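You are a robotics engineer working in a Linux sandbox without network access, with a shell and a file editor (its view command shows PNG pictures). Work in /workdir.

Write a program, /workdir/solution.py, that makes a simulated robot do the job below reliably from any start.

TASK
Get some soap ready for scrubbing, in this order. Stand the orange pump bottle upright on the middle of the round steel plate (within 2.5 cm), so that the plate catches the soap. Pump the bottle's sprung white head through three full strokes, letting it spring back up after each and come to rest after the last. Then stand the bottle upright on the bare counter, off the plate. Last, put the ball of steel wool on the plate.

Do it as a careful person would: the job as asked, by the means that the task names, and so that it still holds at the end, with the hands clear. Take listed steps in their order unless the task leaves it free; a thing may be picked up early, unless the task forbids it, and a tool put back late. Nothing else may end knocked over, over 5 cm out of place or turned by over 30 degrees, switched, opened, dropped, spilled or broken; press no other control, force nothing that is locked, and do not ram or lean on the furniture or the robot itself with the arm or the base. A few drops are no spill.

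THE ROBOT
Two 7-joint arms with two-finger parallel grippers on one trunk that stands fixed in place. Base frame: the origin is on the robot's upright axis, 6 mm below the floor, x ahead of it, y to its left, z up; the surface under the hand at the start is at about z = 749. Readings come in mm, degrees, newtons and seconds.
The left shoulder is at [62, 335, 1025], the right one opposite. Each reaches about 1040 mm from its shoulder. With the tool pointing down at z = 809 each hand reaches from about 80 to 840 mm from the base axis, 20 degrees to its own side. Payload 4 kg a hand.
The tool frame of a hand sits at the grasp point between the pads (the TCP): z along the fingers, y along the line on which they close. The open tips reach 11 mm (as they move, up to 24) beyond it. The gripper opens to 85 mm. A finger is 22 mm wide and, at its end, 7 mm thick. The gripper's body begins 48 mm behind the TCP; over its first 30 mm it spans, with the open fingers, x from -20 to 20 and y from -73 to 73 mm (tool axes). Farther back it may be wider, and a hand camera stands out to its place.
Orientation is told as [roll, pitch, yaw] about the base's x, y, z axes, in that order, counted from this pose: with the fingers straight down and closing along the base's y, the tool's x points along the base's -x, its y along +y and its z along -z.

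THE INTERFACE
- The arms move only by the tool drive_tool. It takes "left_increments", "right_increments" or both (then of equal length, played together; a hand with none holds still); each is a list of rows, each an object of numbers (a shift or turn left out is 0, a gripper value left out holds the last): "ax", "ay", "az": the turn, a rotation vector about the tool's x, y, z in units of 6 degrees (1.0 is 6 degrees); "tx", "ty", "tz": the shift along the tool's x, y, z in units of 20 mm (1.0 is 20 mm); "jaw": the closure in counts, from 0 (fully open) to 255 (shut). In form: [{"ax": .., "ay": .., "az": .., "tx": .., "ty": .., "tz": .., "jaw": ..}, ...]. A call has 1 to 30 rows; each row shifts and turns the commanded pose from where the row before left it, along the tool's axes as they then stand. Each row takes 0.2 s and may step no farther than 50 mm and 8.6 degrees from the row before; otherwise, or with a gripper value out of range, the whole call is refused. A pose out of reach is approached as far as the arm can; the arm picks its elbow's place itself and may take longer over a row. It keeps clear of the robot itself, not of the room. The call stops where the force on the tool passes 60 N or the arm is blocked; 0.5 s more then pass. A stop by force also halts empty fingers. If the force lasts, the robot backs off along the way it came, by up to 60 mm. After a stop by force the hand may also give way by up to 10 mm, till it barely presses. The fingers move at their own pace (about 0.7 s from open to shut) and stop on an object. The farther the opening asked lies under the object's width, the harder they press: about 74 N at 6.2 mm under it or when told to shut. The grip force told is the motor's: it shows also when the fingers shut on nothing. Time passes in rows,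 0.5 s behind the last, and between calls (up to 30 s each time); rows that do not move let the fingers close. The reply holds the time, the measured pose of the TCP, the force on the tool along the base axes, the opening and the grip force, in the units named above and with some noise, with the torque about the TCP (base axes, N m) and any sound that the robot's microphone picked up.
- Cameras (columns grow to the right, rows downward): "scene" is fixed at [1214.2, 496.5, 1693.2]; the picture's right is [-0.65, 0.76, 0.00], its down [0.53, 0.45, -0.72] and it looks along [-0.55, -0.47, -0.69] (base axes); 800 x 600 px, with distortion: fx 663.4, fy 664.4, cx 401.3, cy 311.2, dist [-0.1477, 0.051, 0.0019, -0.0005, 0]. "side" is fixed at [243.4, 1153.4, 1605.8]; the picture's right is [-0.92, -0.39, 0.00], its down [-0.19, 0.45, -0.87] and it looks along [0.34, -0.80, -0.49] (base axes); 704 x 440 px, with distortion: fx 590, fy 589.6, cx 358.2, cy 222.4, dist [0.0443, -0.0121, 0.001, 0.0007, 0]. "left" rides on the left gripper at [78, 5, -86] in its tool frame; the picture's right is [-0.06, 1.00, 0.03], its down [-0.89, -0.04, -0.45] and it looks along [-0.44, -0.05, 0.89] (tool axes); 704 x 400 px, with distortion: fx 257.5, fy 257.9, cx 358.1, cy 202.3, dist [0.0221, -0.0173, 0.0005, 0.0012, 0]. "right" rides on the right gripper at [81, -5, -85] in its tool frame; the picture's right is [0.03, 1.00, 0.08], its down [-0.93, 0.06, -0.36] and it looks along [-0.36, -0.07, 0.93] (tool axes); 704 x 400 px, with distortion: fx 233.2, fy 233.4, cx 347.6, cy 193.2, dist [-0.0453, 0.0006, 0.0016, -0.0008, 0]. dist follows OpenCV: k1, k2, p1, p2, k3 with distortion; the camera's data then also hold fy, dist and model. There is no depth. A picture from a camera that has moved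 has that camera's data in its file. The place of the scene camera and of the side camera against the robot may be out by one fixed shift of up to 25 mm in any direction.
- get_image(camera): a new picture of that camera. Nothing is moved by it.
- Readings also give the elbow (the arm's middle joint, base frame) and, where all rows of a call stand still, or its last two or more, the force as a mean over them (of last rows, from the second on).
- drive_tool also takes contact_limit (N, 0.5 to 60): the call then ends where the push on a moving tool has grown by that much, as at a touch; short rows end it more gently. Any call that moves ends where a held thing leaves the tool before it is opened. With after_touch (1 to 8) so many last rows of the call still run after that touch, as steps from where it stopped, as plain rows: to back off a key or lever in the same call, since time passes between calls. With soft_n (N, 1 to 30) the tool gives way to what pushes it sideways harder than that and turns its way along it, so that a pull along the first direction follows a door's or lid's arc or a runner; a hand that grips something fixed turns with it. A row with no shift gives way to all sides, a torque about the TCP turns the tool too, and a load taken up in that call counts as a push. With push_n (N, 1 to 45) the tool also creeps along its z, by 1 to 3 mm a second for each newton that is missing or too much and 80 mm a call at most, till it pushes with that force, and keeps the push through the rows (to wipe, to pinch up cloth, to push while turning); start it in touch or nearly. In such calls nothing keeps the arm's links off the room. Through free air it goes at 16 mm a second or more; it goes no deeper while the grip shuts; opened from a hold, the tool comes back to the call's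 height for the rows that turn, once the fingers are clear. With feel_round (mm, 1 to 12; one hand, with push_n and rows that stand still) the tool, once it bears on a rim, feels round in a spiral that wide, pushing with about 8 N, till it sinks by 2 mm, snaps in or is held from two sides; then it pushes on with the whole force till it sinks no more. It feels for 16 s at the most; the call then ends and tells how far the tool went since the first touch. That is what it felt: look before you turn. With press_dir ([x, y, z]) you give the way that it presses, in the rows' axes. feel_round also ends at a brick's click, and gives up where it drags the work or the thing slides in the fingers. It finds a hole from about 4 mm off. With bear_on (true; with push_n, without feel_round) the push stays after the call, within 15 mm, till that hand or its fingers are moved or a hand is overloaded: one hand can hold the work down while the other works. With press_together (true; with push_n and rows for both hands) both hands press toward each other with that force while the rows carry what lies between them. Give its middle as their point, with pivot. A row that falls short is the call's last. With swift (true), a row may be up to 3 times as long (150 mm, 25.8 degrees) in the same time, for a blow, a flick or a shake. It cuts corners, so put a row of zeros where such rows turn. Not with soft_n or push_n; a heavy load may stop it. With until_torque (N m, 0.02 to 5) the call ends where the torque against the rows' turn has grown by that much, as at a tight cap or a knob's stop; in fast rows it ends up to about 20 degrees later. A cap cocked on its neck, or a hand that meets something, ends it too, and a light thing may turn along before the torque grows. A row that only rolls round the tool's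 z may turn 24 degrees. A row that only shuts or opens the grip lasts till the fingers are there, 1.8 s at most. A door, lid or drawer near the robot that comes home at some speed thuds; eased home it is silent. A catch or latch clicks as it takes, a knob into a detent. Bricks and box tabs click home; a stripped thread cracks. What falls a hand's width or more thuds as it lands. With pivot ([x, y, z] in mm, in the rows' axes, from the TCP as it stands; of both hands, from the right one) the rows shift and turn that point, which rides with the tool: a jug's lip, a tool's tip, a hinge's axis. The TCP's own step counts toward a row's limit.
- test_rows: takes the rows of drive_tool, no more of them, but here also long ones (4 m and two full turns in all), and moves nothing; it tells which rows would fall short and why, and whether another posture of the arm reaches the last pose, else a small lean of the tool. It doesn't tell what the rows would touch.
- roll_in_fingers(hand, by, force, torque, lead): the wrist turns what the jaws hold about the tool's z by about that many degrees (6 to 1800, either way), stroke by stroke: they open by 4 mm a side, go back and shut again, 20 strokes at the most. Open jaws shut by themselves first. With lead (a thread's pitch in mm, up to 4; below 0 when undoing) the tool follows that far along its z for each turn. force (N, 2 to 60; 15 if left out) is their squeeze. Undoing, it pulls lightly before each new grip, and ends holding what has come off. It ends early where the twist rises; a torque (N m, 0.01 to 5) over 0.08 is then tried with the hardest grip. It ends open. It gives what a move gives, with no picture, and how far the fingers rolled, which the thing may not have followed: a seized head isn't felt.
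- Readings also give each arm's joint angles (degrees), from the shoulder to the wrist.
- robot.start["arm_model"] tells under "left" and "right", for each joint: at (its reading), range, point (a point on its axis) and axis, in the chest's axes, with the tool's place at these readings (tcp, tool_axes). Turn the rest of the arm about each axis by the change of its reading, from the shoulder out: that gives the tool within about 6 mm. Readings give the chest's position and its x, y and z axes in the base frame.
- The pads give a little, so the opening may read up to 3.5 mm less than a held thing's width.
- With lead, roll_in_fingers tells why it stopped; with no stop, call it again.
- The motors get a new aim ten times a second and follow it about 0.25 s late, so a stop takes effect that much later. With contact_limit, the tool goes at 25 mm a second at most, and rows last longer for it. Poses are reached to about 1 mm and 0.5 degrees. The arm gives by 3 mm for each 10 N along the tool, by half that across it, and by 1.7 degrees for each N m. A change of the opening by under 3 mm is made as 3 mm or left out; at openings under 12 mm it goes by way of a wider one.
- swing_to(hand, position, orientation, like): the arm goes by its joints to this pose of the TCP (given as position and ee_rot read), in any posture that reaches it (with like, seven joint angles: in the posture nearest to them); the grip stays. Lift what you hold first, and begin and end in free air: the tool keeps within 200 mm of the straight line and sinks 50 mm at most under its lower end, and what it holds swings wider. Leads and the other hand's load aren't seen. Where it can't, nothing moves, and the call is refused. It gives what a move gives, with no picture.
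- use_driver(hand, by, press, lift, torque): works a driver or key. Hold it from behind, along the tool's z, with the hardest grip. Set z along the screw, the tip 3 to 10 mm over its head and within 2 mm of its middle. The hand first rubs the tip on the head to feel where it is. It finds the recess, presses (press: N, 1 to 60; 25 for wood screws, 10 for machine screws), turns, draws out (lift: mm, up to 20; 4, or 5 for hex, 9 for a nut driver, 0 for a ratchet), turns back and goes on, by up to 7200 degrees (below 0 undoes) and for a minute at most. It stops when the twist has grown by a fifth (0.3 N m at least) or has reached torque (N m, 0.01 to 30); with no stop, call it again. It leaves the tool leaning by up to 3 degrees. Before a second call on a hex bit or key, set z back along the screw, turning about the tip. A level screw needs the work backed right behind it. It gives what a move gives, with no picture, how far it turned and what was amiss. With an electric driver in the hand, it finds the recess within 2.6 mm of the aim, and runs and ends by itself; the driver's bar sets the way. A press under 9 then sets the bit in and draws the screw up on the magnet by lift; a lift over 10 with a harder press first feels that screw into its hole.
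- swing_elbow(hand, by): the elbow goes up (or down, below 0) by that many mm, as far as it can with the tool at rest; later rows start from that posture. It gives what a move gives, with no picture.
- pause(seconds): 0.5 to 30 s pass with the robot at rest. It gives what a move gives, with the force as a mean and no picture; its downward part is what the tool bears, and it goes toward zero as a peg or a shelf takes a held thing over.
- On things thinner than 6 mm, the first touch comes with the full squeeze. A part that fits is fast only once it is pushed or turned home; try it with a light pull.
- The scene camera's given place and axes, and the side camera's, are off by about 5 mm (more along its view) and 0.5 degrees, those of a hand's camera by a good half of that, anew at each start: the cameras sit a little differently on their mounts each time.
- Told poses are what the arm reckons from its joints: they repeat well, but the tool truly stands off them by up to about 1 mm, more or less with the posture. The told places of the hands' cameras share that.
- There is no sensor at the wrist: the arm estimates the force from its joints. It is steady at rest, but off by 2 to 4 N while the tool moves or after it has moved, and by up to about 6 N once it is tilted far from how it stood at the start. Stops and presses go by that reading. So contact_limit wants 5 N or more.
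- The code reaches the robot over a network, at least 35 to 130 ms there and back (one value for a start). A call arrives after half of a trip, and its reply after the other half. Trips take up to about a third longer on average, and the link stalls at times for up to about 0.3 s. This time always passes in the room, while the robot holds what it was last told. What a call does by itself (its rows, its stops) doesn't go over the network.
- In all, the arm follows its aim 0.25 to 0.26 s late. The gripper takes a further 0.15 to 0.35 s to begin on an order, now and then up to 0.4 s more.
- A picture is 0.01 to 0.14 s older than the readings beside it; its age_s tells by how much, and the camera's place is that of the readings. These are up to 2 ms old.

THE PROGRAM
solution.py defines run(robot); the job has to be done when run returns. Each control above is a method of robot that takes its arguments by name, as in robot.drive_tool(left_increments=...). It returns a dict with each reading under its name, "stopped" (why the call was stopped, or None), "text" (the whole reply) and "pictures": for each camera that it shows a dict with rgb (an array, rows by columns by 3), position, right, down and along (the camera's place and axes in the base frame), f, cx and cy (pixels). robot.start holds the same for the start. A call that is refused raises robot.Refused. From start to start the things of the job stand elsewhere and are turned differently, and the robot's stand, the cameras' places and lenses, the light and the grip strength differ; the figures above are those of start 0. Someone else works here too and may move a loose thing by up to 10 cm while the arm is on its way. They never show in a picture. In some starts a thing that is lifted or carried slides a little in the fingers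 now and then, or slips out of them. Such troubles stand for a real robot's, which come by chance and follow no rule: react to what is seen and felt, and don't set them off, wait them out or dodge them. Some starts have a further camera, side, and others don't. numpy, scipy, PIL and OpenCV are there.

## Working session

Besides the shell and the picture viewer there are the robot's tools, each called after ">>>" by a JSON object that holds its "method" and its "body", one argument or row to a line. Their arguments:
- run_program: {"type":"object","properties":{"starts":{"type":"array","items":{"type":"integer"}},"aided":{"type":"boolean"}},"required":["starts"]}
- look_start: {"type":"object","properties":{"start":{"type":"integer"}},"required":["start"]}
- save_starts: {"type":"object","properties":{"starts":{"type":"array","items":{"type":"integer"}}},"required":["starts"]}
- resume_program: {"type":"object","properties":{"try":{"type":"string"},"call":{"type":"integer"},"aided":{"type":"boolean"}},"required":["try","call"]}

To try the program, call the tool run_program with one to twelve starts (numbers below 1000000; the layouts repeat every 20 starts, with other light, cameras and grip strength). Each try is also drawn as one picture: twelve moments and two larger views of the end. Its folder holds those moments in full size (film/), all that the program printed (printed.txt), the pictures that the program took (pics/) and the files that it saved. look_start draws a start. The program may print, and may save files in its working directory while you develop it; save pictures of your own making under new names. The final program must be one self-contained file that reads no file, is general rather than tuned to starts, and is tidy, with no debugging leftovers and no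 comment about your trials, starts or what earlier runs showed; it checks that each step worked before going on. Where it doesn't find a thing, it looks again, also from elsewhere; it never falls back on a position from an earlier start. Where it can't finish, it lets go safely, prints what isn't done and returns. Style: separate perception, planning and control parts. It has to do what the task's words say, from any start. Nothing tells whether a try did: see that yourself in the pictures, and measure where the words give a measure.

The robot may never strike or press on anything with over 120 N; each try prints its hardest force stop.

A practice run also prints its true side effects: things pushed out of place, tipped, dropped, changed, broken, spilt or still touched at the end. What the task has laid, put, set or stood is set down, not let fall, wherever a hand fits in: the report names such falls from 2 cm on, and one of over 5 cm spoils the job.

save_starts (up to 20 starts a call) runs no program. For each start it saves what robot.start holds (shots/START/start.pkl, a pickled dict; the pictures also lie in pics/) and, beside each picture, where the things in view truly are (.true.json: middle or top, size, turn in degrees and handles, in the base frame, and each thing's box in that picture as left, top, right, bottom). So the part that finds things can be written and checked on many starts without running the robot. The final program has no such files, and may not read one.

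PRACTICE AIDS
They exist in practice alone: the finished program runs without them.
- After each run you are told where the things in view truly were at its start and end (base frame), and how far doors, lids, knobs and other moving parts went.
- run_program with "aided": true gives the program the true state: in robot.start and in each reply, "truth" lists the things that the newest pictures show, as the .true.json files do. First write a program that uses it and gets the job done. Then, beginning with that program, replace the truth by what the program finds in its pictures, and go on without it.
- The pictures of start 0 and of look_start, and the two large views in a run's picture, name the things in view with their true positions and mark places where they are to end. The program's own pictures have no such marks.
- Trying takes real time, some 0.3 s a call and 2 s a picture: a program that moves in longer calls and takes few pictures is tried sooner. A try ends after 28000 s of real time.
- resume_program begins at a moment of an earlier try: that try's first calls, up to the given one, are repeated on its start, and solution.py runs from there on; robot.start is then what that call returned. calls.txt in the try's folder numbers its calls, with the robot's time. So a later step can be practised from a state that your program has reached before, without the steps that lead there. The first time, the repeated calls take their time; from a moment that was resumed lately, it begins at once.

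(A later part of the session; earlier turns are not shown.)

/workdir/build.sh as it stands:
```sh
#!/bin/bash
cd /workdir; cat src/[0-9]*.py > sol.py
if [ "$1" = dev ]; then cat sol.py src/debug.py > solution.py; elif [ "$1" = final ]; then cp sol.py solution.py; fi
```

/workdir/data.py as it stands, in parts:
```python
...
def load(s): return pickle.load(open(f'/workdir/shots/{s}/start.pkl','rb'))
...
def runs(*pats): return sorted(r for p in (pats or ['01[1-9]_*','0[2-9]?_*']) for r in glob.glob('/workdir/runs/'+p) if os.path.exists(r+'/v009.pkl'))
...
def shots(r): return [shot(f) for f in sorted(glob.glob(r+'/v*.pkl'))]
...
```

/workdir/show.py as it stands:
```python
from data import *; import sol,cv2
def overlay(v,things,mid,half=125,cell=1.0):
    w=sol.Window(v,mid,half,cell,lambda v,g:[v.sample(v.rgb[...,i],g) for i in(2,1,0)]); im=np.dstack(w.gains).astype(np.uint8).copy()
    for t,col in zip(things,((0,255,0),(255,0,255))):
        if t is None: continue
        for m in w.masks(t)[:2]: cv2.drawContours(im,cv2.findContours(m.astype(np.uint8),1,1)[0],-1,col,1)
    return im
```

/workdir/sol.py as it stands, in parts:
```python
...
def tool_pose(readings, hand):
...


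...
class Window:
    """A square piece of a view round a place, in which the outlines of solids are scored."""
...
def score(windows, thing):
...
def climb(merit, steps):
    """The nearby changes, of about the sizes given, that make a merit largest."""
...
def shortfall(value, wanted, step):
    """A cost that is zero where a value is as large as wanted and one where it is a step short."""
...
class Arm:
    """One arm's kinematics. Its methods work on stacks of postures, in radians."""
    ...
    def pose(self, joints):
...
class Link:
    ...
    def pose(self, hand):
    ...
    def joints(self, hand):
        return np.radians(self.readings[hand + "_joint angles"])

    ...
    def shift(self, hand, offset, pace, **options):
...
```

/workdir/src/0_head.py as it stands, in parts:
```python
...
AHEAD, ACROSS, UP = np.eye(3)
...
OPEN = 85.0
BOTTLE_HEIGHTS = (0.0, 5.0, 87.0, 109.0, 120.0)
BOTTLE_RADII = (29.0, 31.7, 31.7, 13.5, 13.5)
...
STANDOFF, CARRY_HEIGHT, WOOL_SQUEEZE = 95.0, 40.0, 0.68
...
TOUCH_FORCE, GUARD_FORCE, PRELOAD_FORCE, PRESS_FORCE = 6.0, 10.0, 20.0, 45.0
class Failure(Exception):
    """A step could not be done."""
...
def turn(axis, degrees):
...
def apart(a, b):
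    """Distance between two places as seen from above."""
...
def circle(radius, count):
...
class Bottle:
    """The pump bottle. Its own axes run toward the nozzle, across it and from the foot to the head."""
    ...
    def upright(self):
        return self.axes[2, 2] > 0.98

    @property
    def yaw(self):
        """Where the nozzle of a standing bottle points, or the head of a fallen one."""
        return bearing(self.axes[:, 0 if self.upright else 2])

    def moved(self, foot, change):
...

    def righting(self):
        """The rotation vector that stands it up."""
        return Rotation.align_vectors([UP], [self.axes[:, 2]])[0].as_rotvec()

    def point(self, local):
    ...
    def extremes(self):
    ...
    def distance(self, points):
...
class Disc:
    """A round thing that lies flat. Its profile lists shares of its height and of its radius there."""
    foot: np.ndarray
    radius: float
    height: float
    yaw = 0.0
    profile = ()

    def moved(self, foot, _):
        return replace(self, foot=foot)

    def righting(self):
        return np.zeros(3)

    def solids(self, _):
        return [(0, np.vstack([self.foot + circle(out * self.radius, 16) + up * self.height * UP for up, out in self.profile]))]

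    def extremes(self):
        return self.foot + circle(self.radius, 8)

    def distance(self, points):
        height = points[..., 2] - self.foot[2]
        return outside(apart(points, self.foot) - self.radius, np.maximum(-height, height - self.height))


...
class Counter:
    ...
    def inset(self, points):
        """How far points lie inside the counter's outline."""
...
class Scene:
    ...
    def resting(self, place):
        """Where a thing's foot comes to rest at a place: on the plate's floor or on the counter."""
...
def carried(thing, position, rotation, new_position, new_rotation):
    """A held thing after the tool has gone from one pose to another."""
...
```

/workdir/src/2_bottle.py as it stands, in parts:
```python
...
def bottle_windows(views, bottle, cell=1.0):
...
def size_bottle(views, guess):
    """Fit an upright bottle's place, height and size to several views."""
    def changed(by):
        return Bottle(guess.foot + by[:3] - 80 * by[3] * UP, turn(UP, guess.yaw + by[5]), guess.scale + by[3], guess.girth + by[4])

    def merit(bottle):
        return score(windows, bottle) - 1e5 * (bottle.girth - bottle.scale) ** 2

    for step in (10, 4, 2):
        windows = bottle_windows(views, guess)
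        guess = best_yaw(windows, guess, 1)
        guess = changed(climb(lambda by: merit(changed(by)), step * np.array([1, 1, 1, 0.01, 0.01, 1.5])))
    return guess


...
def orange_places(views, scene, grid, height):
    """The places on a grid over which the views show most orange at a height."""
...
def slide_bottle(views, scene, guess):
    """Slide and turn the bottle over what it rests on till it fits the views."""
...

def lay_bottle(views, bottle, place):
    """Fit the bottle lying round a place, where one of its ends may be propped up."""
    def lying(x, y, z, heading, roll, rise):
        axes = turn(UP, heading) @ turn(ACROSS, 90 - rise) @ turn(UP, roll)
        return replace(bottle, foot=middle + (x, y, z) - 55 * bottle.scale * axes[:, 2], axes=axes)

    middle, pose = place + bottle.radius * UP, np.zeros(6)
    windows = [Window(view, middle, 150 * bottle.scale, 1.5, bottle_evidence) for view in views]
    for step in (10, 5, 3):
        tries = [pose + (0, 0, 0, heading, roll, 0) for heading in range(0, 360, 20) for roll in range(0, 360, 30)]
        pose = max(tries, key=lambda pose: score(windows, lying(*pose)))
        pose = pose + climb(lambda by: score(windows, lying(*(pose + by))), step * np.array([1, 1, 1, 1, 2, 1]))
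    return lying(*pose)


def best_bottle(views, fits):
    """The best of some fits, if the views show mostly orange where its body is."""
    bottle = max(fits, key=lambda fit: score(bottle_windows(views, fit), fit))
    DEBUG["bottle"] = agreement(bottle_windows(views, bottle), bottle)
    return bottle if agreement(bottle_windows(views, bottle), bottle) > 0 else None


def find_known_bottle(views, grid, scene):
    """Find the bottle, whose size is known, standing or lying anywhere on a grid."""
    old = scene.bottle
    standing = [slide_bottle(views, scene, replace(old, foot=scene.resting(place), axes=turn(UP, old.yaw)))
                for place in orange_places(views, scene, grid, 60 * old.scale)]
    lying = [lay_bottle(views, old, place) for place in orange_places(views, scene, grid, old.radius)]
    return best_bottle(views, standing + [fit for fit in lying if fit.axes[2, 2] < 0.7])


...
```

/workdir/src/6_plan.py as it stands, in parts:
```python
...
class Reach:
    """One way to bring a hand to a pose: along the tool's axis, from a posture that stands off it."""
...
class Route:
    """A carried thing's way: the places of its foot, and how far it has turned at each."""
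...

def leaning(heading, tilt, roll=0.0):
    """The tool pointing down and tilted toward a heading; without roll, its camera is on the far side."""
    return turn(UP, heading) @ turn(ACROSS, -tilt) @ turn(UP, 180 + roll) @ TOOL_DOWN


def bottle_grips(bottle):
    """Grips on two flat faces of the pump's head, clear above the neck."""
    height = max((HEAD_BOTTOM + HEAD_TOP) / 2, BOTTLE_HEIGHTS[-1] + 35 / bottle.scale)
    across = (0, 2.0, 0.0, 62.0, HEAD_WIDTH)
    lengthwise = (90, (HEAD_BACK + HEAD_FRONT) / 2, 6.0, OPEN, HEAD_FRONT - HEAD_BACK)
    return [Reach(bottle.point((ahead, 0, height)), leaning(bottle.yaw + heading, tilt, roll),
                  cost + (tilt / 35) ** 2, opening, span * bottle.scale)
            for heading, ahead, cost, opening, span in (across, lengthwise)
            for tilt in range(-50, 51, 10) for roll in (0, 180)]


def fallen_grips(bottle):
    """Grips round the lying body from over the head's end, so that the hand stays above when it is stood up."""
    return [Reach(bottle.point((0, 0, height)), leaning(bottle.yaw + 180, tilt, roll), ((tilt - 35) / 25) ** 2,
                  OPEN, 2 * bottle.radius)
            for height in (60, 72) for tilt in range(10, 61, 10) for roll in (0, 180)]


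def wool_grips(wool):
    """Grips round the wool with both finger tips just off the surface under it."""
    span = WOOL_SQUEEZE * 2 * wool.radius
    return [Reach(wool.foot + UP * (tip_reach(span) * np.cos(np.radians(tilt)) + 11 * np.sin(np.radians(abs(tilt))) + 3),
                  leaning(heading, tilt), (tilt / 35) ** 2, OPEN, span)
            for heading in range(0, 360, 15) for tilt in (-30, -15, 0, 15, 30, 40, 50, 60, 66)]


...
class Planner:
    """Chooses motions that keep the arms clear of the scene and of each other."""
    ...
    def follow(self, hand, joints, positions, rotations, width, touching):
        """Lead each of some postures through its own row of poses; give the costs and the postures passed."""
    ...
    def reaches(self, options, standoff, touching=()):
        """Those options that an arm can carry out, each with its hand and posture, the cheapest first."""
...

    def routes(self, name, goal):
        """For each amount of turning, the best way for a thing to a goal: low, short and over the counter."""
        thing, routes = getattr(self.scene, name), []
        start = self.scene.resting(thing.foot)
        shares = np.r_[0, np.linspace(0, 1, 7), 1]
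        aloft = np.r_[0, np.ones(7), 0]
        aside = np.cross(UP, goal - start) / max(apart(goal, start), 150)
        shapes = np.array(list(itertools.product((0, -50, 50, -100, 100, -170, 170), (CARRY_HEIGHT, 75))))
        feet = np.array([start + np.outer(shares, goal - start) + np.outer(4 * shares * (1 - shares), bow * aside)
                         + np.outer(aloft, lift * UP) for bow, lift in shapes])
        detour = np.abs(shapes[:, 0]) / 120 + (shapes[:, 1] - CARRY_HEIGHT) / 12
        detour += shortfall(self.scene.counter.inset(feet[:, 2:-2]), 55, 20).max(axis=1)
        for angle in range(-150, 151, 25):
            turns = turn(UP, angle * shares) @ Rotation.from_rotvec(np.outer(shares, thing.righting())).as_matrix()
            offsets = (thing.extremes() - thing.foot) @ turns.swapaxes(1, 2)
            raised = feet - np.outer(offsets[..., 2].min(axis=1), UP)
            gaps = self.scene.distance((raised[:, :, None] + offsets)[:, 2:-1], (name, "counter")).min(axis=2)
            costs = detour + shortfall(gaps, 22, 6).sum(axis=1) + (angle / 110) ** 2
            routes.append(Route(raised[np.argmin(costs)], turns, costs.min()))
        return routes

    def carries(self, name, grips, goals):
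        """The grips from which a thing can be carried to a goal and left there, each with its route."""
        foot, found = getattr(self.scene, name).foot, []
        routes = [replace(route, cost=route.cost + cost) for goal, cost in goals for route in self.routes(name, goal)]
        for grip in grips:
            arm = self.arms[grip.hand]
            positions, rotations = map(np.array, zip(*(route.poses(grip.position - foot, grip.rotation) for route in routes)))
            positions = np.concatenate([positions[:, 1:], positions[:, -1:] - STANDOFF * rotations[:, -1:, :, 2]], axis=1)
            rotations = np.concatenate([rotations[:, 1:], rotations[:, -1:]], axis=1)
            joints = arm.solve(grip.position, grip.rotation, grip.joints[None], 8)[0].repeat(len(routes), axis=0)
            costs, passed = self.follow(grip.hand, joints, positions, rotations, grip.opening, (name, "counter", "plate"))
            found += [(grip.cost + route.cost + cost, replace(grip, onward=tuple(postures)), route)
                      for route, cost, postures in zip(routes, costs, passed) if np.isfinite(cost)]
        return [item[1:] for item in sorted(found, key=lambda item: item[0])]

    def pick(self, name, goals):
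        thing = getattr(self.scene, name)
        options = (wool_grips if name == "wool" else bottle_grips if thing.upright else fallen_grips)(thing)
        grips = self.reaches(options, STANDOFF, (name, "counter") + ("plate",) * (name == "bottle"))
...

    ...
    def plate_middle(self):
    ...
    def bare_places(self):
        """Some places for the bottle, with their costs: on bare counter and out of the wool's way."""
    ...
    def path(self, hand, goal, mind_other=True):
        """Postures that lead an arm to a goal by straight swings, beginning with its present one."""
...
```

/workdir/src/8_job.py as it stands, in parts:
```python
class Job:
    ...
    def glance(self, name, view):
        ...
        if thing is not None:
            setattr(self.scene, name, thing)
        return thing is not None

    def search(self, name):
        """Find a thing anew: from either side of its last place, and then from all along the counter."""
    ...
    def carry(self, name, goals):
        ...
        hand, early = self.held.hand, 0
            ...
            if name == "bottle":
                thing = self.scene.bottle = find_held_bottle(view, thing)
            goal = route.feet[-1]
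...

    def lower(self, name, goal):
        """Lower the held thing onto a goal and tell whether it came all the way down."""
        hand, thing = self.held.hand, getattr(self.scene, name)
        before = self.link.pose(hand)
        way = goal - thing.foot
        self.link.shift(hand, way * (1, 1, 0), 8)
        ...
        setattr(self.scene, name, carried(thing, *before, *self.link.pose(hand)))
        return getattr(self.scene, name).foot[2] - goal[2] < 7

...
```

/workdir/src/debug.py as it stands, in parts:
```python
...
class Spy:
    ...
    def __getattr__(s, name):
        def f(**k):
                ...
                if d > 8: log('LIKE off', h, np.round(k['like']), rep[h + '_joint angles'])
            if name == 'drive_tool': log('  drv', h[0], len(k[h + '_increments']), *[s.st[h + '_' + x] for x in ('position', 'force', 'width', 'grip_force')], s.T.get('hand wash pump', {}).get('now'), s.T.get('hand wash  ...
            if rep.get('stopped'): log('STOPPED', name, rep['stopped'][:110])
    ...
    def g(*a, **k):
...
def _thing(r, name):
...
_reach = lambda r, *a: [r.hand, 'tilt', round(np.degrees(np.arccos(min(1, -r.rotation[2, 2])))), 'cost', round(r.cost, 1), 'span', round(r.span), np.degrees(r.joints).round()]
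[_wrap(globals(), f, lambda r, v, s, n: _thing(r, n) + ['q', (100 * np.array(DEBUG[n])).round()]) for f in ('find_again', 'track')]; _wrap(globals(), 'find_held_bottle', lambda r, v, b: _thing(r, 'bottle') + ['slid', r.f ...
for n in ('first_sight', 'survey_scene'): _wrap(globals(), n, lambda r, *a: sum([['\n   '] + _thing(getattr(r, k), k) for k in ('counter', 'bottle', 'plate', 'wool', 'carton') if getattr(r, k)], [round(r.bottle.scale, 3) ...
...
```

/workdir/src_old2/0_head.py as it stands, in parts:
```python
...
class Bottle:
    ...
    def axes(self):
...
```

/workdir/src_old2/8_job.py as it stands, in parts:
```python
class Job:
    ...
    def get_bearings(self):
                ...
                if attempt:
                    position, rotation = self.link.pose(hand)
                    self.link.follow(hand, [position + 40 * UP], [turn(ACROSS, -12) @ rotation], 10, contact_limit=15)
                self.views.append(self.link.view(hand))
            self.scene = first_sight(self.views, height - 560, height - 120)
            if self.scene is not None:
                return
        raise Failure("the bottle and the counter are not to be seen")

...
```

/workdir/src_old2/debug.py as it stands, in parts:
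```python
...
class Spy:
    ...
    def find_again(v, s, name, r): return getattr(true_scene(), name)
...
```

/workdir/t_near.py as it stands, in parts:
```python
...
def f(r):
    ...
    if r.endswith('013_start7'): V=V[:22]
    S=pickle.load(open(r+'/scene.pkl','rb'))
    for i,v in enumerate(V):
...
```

View /workdir/m1.png

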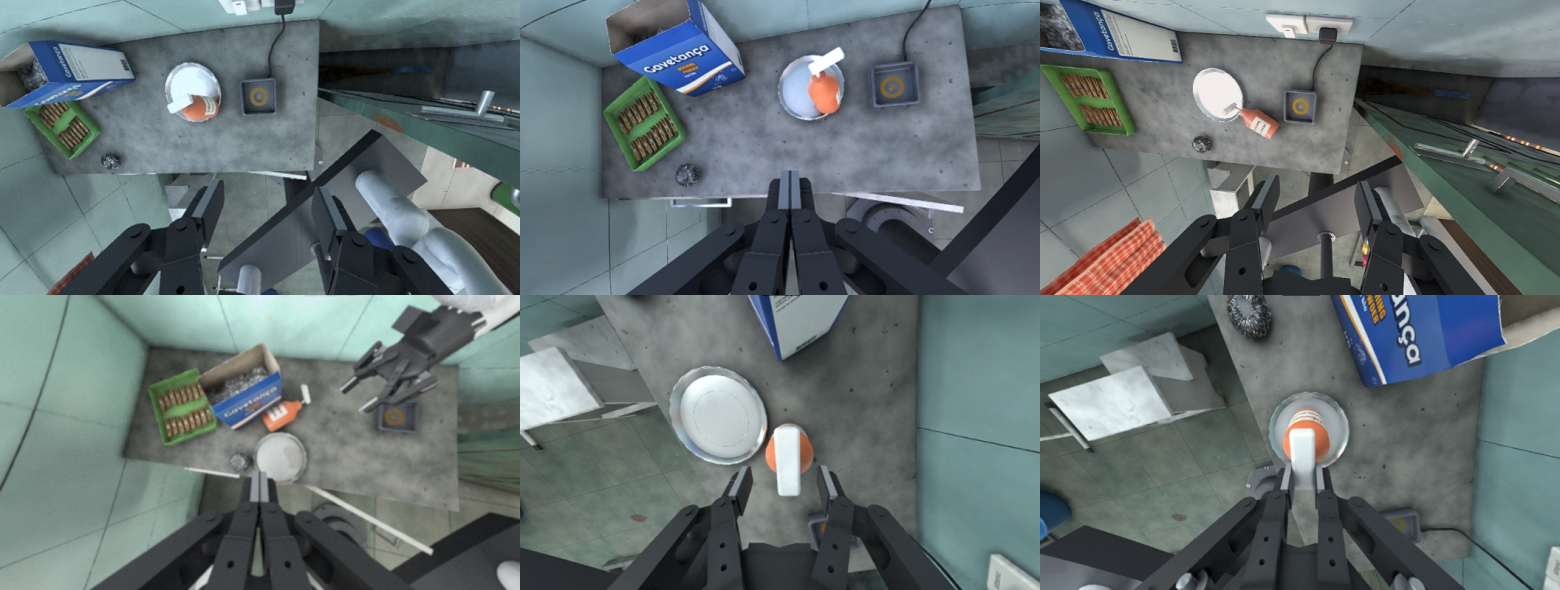

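```bash
cd /workdir && export OMP_NUM_THREADS=1; python - <<'E'
p='src/0_head.py'; s=open(p).read()
s=s.replace('''        return self.axes[2, 2] > 0.98
''','''        return self.axes[2, 2] > np.cos(np.radians(7))

    @property
    def fallen(self):
        return self.axes[2, 2] < np.cos(np.radians(45))
''').replace("0 if self.upright else 2","2 if self.fallen else 0").replace("    yaw = 0.0\n    profile = ()","    yaw, fallen, profile = 0.0, False, ()")
open(p,'w').write(s)
p='src/6_plan.py'; s=open(p).read()
s=s.replace('''    return [Reach(bottle.point((ahead, 0, height)), leaning(bottle.yaw + heading, tilt, roll),''','''    return [Reach(bottle.point((ahead, 0, height)), bottle.axes @ leaning(heading, tilt, roll),''')
a=s.index('def fallen_grips'); b=s.index('def wool_grips')
s=s[:a]+'''def fallen_grips(bottle):
    """Grips round the lying body or, for tight places, round the neck with the finger tips."""
    body = (68, 0, range(0, 61, 15), 0.0, OPEN, 2 * bottle.radius)
    neck = (BOTTLE_HEIGHTS[-1], 9, (0, 10, 20), 15.0, 52.0, 2 * BOTTLE_RADII[-1] * bottle.girth)
    grips = []
    for height, short, tilts, cost, opening, span in (body, neck):
        for tilt, bank, roll in itertools.product(tilts, range(-45, 46, 15), (0, 180)):
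            rotation = turn(bottle.axes[:, 2], bank) @ leaning(bottle.yaw + 180, tilt, roll)
            grips.append(Reach(bottle.point((0, 0, height)) - short * rotation[:, 2], rotation,
                               cost + ((tilt - 35) / 25) ** 2 + (bank / 15) ** 2, opening, span))
    return grips


'''+s[b:]
a=s.index('    def routes'); b=s.index('    def carries')
s=s[:a]+'''    def routes(self, name, goal):
        """For each amount of turning, the best way for a thing to a goal: low, short and over the counter."""
        thing, routes = getattr(self.scene, name), []
        start = self.scene.resting(thing.foot)
        along, aloft, turned = RIGHT_THEN_CARRY if thing.fallen else LIFT_THEN_CARRY
        aside = np.cross(UP, goal - start) / max(apart(goal, start), 150)
        shapes = np.array(list(itertools.product((0, -50, 50, -100, 100, -170, 170), (CARRY_HEIGHT, 75))))
        feet = np.array([start + np.outer(along, goal - start) + np.outer(4 * along * (1 - along), bow * aside)
                         + np.outer(aloft, lift * UP) for bow, lift in shapes])
        detour = np.abs(shapes[:, 0]) / 120 + (shapes[:, 1] - CARRY_HEIGHT) / 12
        detour += shortfall(self.scene.counter.inset(feet[:, along % 1 > 0]), 55, 20).max(axis=1)
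        for angle in range(-150, 151, 25):
            turns = turn(UP, angle * turned) @ Rotation.from_rotvec(np.outer(turned, thing.righting())).as_matrix()
            offsets = (thing.extremes() - thing.foot) @ turns.swapaxes(1, 2)
            raised = feet - np.outer(offsets[..., 2].min(axis=1), UP)
            gaps = self.scene.distance((raised[:, :, None] + offsets)[:, 2:-1], (name, "counter")).min(axis=2)
            costs = detour + shortfall(gaps, 22 * aloft[2:-1], 6).sum(axis=1) + (angle / 110) ** 2
            routes.append(Route(raised[np.argmin(costs)], turns, costs.min()))
        return routes

'''+s[b:]
s=s.replace('''def leaning(heading''','''# At each stage of a route: the shares made of the way, of the carrying height and of the turning.
LIFT_THEN_CARRY = np.array([(0, 0, 0)] + [(step / 6, 1, step / 6) for step in range(7)] + [(1, 0, 1)]).T
RIGHT_THEN_CARRY = np.array([(0, 0, step / 6) for step in range(7)] + [(step / 4, 1, 1) for step in range(5)] + [(1, 0, 1)]).T


def leaning(heading''')
open(p,'w').write(s)
E
./build.sh; cat > t_ly.py <<'E'
from data import *; import sol,time,sys
from dataclasses import replace
from multiprocessing import Pool
if len(sys.argv)>1: sol.RIGHT_THEN_CARRY=eval(sys.argv[1],vars(sol))
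def f(r):
    S=pickle.load(open(r+'/scene.pkl','rb')); st=load(int(r.split('start')[-1])); arms={h:sol.Arm(h,st) for h in sol.HANDS}; rng=np.random.default_rng(len(r)+int(r.split('start')[-1])); R=[]; b0=S.bottle
    while len(R)<3:
        ax=sol.turn(sol.UP,rng.uniform(0,360))@sol.turn(sol.ACROSS,90)@sol.turn(sol.UP,rng.choice([-1,1])*rng.uniform(52,120)); m=S.plate.foot+sol.circle(rng.uniform(90,220),36)[rng.integers(36)]+b0.radius*sol.UP
        S.bottle=b=replace(b0,foot=m-60*ax[:,2],axes=ax); e=b.extremes(); gap=S.distance(e,('bottle','counter','plate')).min()
        if gap<0 or S.counter.inset(m)<30: continue
        P=sol.Planner(arms,S,{h:np.radians(st[h+'_joint angles']) for h in sol.HANDS},dict(left=0,right=0)); t=time.time()
        try: g=P.pick('bottle',P.bare_places()+P.plate_middle()); R.append(('body' if g.span>50 else 'neck',round(gap),round(g.cost),time.time()-t))
        except sol.Failure: R.append(('nogrip' if not P.reaches(sol.fallen_grips(b),95,('bottle','counter','plate')) else 'nocarry',round(gap),0,time.time()-t))
    return R
R=sum(Pool(2).map(f,runs('01[1-3]_*')),[])
for k in ('body','neck','nogrip','nocarry'): print(k,sum(r[0]==k for r in R),sorted(r[1:3] for r in R if r[0]==k)[:14])
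print(max(r[3] for r in R))
E
time python t_ly.py;  python t_ly.py LIFT_THEN_CARRY
```

```text
body 39 [(0, 6), (0, 6), (0, 6), (0, 10), (1, 7), (4, 12), (5, 9), (15, 18), (17, 7), (26, 8), (26, 10), (46, 8), (47, 7), (48, 10)]
neck 8 [(0, 20), (0, 23), (4, 44), (6, 33), (10, 22), (11, 30), (77, 25), (120, 19)]
nogrip 1 [(0, 0)]
nocarry 6 [(6, 0), (9, 0), (22, 0), (24, 0), (28, 0), (51, 0)]
2.570570468902588
body 46 [(0, 4), (0, 6), (0, 6), (0, 10), (1, 7), (4, 10), (4, 15), (5, 9), (6, 14), (10, 10), (11, 7), (15, 13), (17, 8), (22, 10)]
neck 3 [(0, 18), (0, 23), (9, 30)]
nogrip 1 [(0, 0)]
nocarry 4 [(6, 0), (24, 0), (28, 0), (51, 0)]
2.529423952102661
real	0m38.802s
user	1m13.451s
sys	0m0.163s
```

```bash
cd /workdir && export OMP_NUM_THREADS=1 && python - <<'E'
p='src/6_plan.py'; s=open(p).read()
a=s.index('# At each stage of a route'); b=s.index('def leaning(heading'); s=s[:a]+s[b:]
s=s.replace("        along, aloft, turned = RIGHT_THEN_CARRY if thing.fallen else LIFT_THEN_CARRY\n","        along, aloft = np.r_[0, np.linspace(0, 1, 7), 1], np.r_[0, np.ones(7), 0]\n")
s=s.replace("feet[:, along % 1 > 0]","feet[:, 2:-2]").replace("angle * turned) @ Rotation.from_rotvec(np.outer(turned,","angle * along) @ Rotation.from_rotvec(np.outer(along,").replace("22 * aloft[2:-1]","22")
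s=s.replace("bottle_grips if thing.upright else fallen_grips","fallen_grips if thing.fallen else bottle_grips")
s=s.replace('''        routes = [replace(route, cost=route.cost + cost) for goal''','''        if name == "bottle" and self.scene.bottle.fallen:
            goals = goals + [(place, cost + 10) for place, cost in self.bare_places()]
        routes = [replace(route, cost=route.cost + cost) for goal''')
open(p,'w').write(s)
p='src/0_head.py'; s=open(p).read().replace("    yaw, fallen, profile = 0.0, False, ()","    yaw, profile = 0.0, ()")
s=s.replace('''    def righting(self):
        """The rotation''','''    def swung(self, pivot, twist, shift):
        """The bottle turned about a pivot by a rotation vector in degrees, and shifted."""
        change = Rotation.from_rotvec(twist, degrees=True).as_matrix()
        return self.moved(pivot + shift + change @ (self.foot - pivot), change)

    def righting(self):
        """The rotation''')
open(p,'w').write(s)

p='src/2_bottle.py'; s=open(p).read()
a=s.index('def lay_bottle'); b=s.index('def best_bottle')
s=s[:a]+'''def tilt_bottle(views, scene, guess):
    """Fit the bottle in any attitude, with its lowest point about on the counter."""
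    def changed(by):
        return guess.swung(guess.point((0, 0, 70)), by[3:], by[:3])

    def merit(bottle):
        return score(windows, bottle) - 4 * (bottle.extremes()[:, 2].min() - scene.counter.middle[2] - 2) ** 2

    windows = bottle_windows(views, guess, 1.5)
    for step in (9, 4):
        guess = changed(climb(lambda by: merit(changed(by)), [step] * 6))
    return guess


def stand_bottle(views, scene, place):
    """Fit the bottle standing at a place; it counts as leaning only where that fits clearly better."""
    upright = slide_bottle(views, scene, replace(scene.bottle, foot=scene.resting(place), axes=np.eye(3)))
    tilted, windows = tilt_bottle(views, scene, upright), bottle_windows(views, upright)
    return upright if tilted.upright or score(windows, tilted) < 1.1 * score(windows, upright) else tilted


def lay_bottle(views, scene, place):
    """Fit the bottle lying at a place, trying all headings and all sides that it may lie on."""
    bottle, middle = scene.bottle, place + scene.bottle.radius * UP
    attitudes = [turn(UP, heading) @ turn(ACROSS, 90) @ turn(UP, roll)
                 for heading in range(0, 360, 20) for roll in range(0, 360, 30)]
    windows = [Window(view, middle, 150 * bottle.scale, 2.0, bottle_evidence) for view in views]
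    for _ in range(2):
        guesses = [replace(bottle, foot=middle - 55 * bottle.scale * axes[:, 2], axes=axes) for axes in attitudes]
        bottle = tilt_bottle(views, scene, max(guesses, key=lambda guess: score(windows, guess)))
        middle = bottle.point((0, 0, 55))
    return bottle


'''+s[b:]
a=s.index('    old = scene.bottle\n    standing')
s=s[:a]+'''    fits = [stand_bottle(views, scene, place) for place in orange_places(views, scene, grid, 60 * scene.bottle.scale)]
    fits += [lay_bottle(views, scene, place) for place in orange_places(views, scene, grid, scene.bottle.radius)]
    return best_bottle(views, fits[:2] + [fit for fit in fits[2:] if abs(fit.axes[2, 2]) < 0.7])


def find_held_bottle(view, bottle, position, rotation):
    """The bottle as it hangs in the fingers of a tool, where it may have slid and swung."""
    def changed(by):
        return bottle.swung(position, by[3] * rotation[:, 1], by[:3])

    windows = bottle_windows([view], bottle)
    return changed(climb(lambda by: score(windows, changed(by)) - by ** 2 @ (2, 2, 2, SW), (4, 4, -6, 8)))


'''
s=s.replace('''    fits = [stand_bottle(views, scene, place) for place in orange_places(views, scene, grid, 60 * scene.bottle.scale)]
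    fits += [lay_bottle(views, scene, place) for place in orange_places(views, scene, grid, scene.bottle.radius)]
    return best_bottle(views, fits[:2] + [fit for fit in fits[2:] if''','''    standing = [stand_bottle(views, scene, place) for place in orange_places(views, scene, grid, 60 * scene.bottle.scale)]
    lying = [lay_bottle(views, scene, place) for place in orange_places(views, scene, grid, scene.bottle.radius)]
    return best_bottle(views, standing + [fit for fit in lying if''')
open(p,'w').write(s)

p='src/8_job.py'; s=open(p).read()
s=s.replace('''                setattr(self.scene, name, thing)
                return
        raise Failure(f"the {name} is not to be seen on''','''                setattr(self.scene, name, thing)
                self.scene.plate = find_again(views, self.scene, "plate") or self.scene.plate
                return
        raise Failure(f"the {name} is not to be seen on''')
s=s.replace("find_held_bottle(view, thing)","find_held_bottle(view, thing, *self.link.pose(hand))")
a=s.index('        before = self.link.pose(hand)\n        way'); b=s.index('        return getattr(self.scene, name).foot[2] - goal[2]')
s=s[:a]+'''        position, rotation = self.link.pose(hand)
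        righting, height = Rotation.from_rotvec(thing.righting()).as_matrix(), thing.foot[2] - goal[2]
        self.link.follow(hand, [goal + height * UP + righting @ (position - thing.foot)], [righting @ rotation], 8)
        if self.link.shift(hand, (7 - height) * UP, 5, contact_limit=GUARD_FORCE):
            self.link.shift(hand, -8 * UP, 1.2, contact_limit=TOUCH_FORCE)
        setattr(self.scene, name, carried(thing, position, rotation, *self.link.pose(hand)))
'''+s[b:]
s=s.replace("Lower the held thing onto a goal and tell","Right the held thing, lower it onto a goal and tell")
open(p,'w').write(s)
p='src/2_bottle.py'; s=open(p).read()
s=s.replace('''    windows = bottle_windows(views, guess)
    for step in (8, 3):''','''    if guess.upright:
        guess = replace(guess, axes=turn(UP, guess.yaw))
    windows = bottle_windows(views, guess)
    for step in (8, 3):'''); open(p,'w').write(s)
p='src/debug.py'; s=open(p).read().replace("lambda r, v, b: _thing(r, 'bottle') + ['slid', r.foot - b.foot]","lambda r, v, b, *a: _thing(r, 'bottle') + ['slid', r.foot - b.foot, 'tilt', np.degrees(np.linalg.norm(r.righting())).round()]"); open(p,'w').write(s)
E
./build.sh; cat > t_h.py <<'E'
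from show import *; from mont import mont
from multiprocessing import Pool
from dataclasses import replace
np.set_printoptions(precision=1,suppress=True,linewidth=200)
def est(v,S=None):
    e=v.d['est']['bottle']; b=sol.Bottle(e['foot'],e['axes'] if 'axes' in e else sol.turn(sol.UP,e['yaw']),e['scale'],e['girth'])
    return replace(b,scale=S.bottle.scale,girth=S.bottle.girth) if S else b
def f(r):
    S=pickle.load(open(r+'/scene.pkl','rb')) if os.path.exists(r+'/scene.pkl') else None; R=[]
    for v in shots(r)[9:]:
        tg=v.d['tag']
        if 'carry' not in tg and not (tg[-1]=='move' and v.d['st'][v.d['cam']+'_width']<40) or 'wool' in tg[0]: continue
        T=v.d['T']['hand wash bottle']; o=[T.get('tilt',0),est(v,S).foot[2]-(T['centre'][2]-T['size'][2]/2)]
        for sol.SW in (0.5,2,4):
            b=sol.find_held_bottle(v,est(v,S),*sol.tool_pose(v.d['st'],v.d['cam'])); o+=[np.degrees(np.linalg.norm(b.righting())),sol.apart(b.point((0,0,60)),T['centre']),b.foot[2]-(T['centre'][2]-T['size'][2]/2)]
        R.append(o)
    return R
if __name__=='__main__':
    E=np.array(sum(Pool(2).map(f,runs()),[])); k=(E[:,0]>3)|(abs(E[:,1])>4); print(np.percentile(E[~k],[0,10,50,90,100],axis=0)); print(E[k])
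E
python t_h.py
```

```text
[[ 0.  -1.8  0.   0.3 -8.   0.   0.3 -8.2  0.   0.3 -7.7]
 [ 0.  -0.8  0.3  0.9 -5.7  0.3  1.  -5.7  0.2  1.3 -5.5]
 [ 0.   0.2  0.8  2.9 -0.9  0.8  3.  -1.2  0.8  2.7 -1.7]
 [ 1.   0.7  2.2  5.   1.9  2.2  5.   2.5  2.   4.7  2. ]
 [ 3.   3.1  8.2  7.8  5.2  6.9  5.8  5.2  4.   5.9  4.6]]
[[ 0.   4.6  1.9  3.3  3.1  3.1  4.5  3.6  2.   3.6  3.1]
 [ 9.   2.  11.3  4.1 -1.   1.2  6.  -1.4  1.2  5.8 -2.9]
 [ 5.   6.9  3.3  1.5  7.   2.7  1.1  6.6  2.6  1.2  6.6]
 [ 3.   6.8  4.8  3.8 -1.   4.4  3.2 -0.8  4.   2.9 -0.7]
 [10.   7.3 12.2  5.2  3.2  2.4  5.9  0.8  0.  15.1  4.4]]
```

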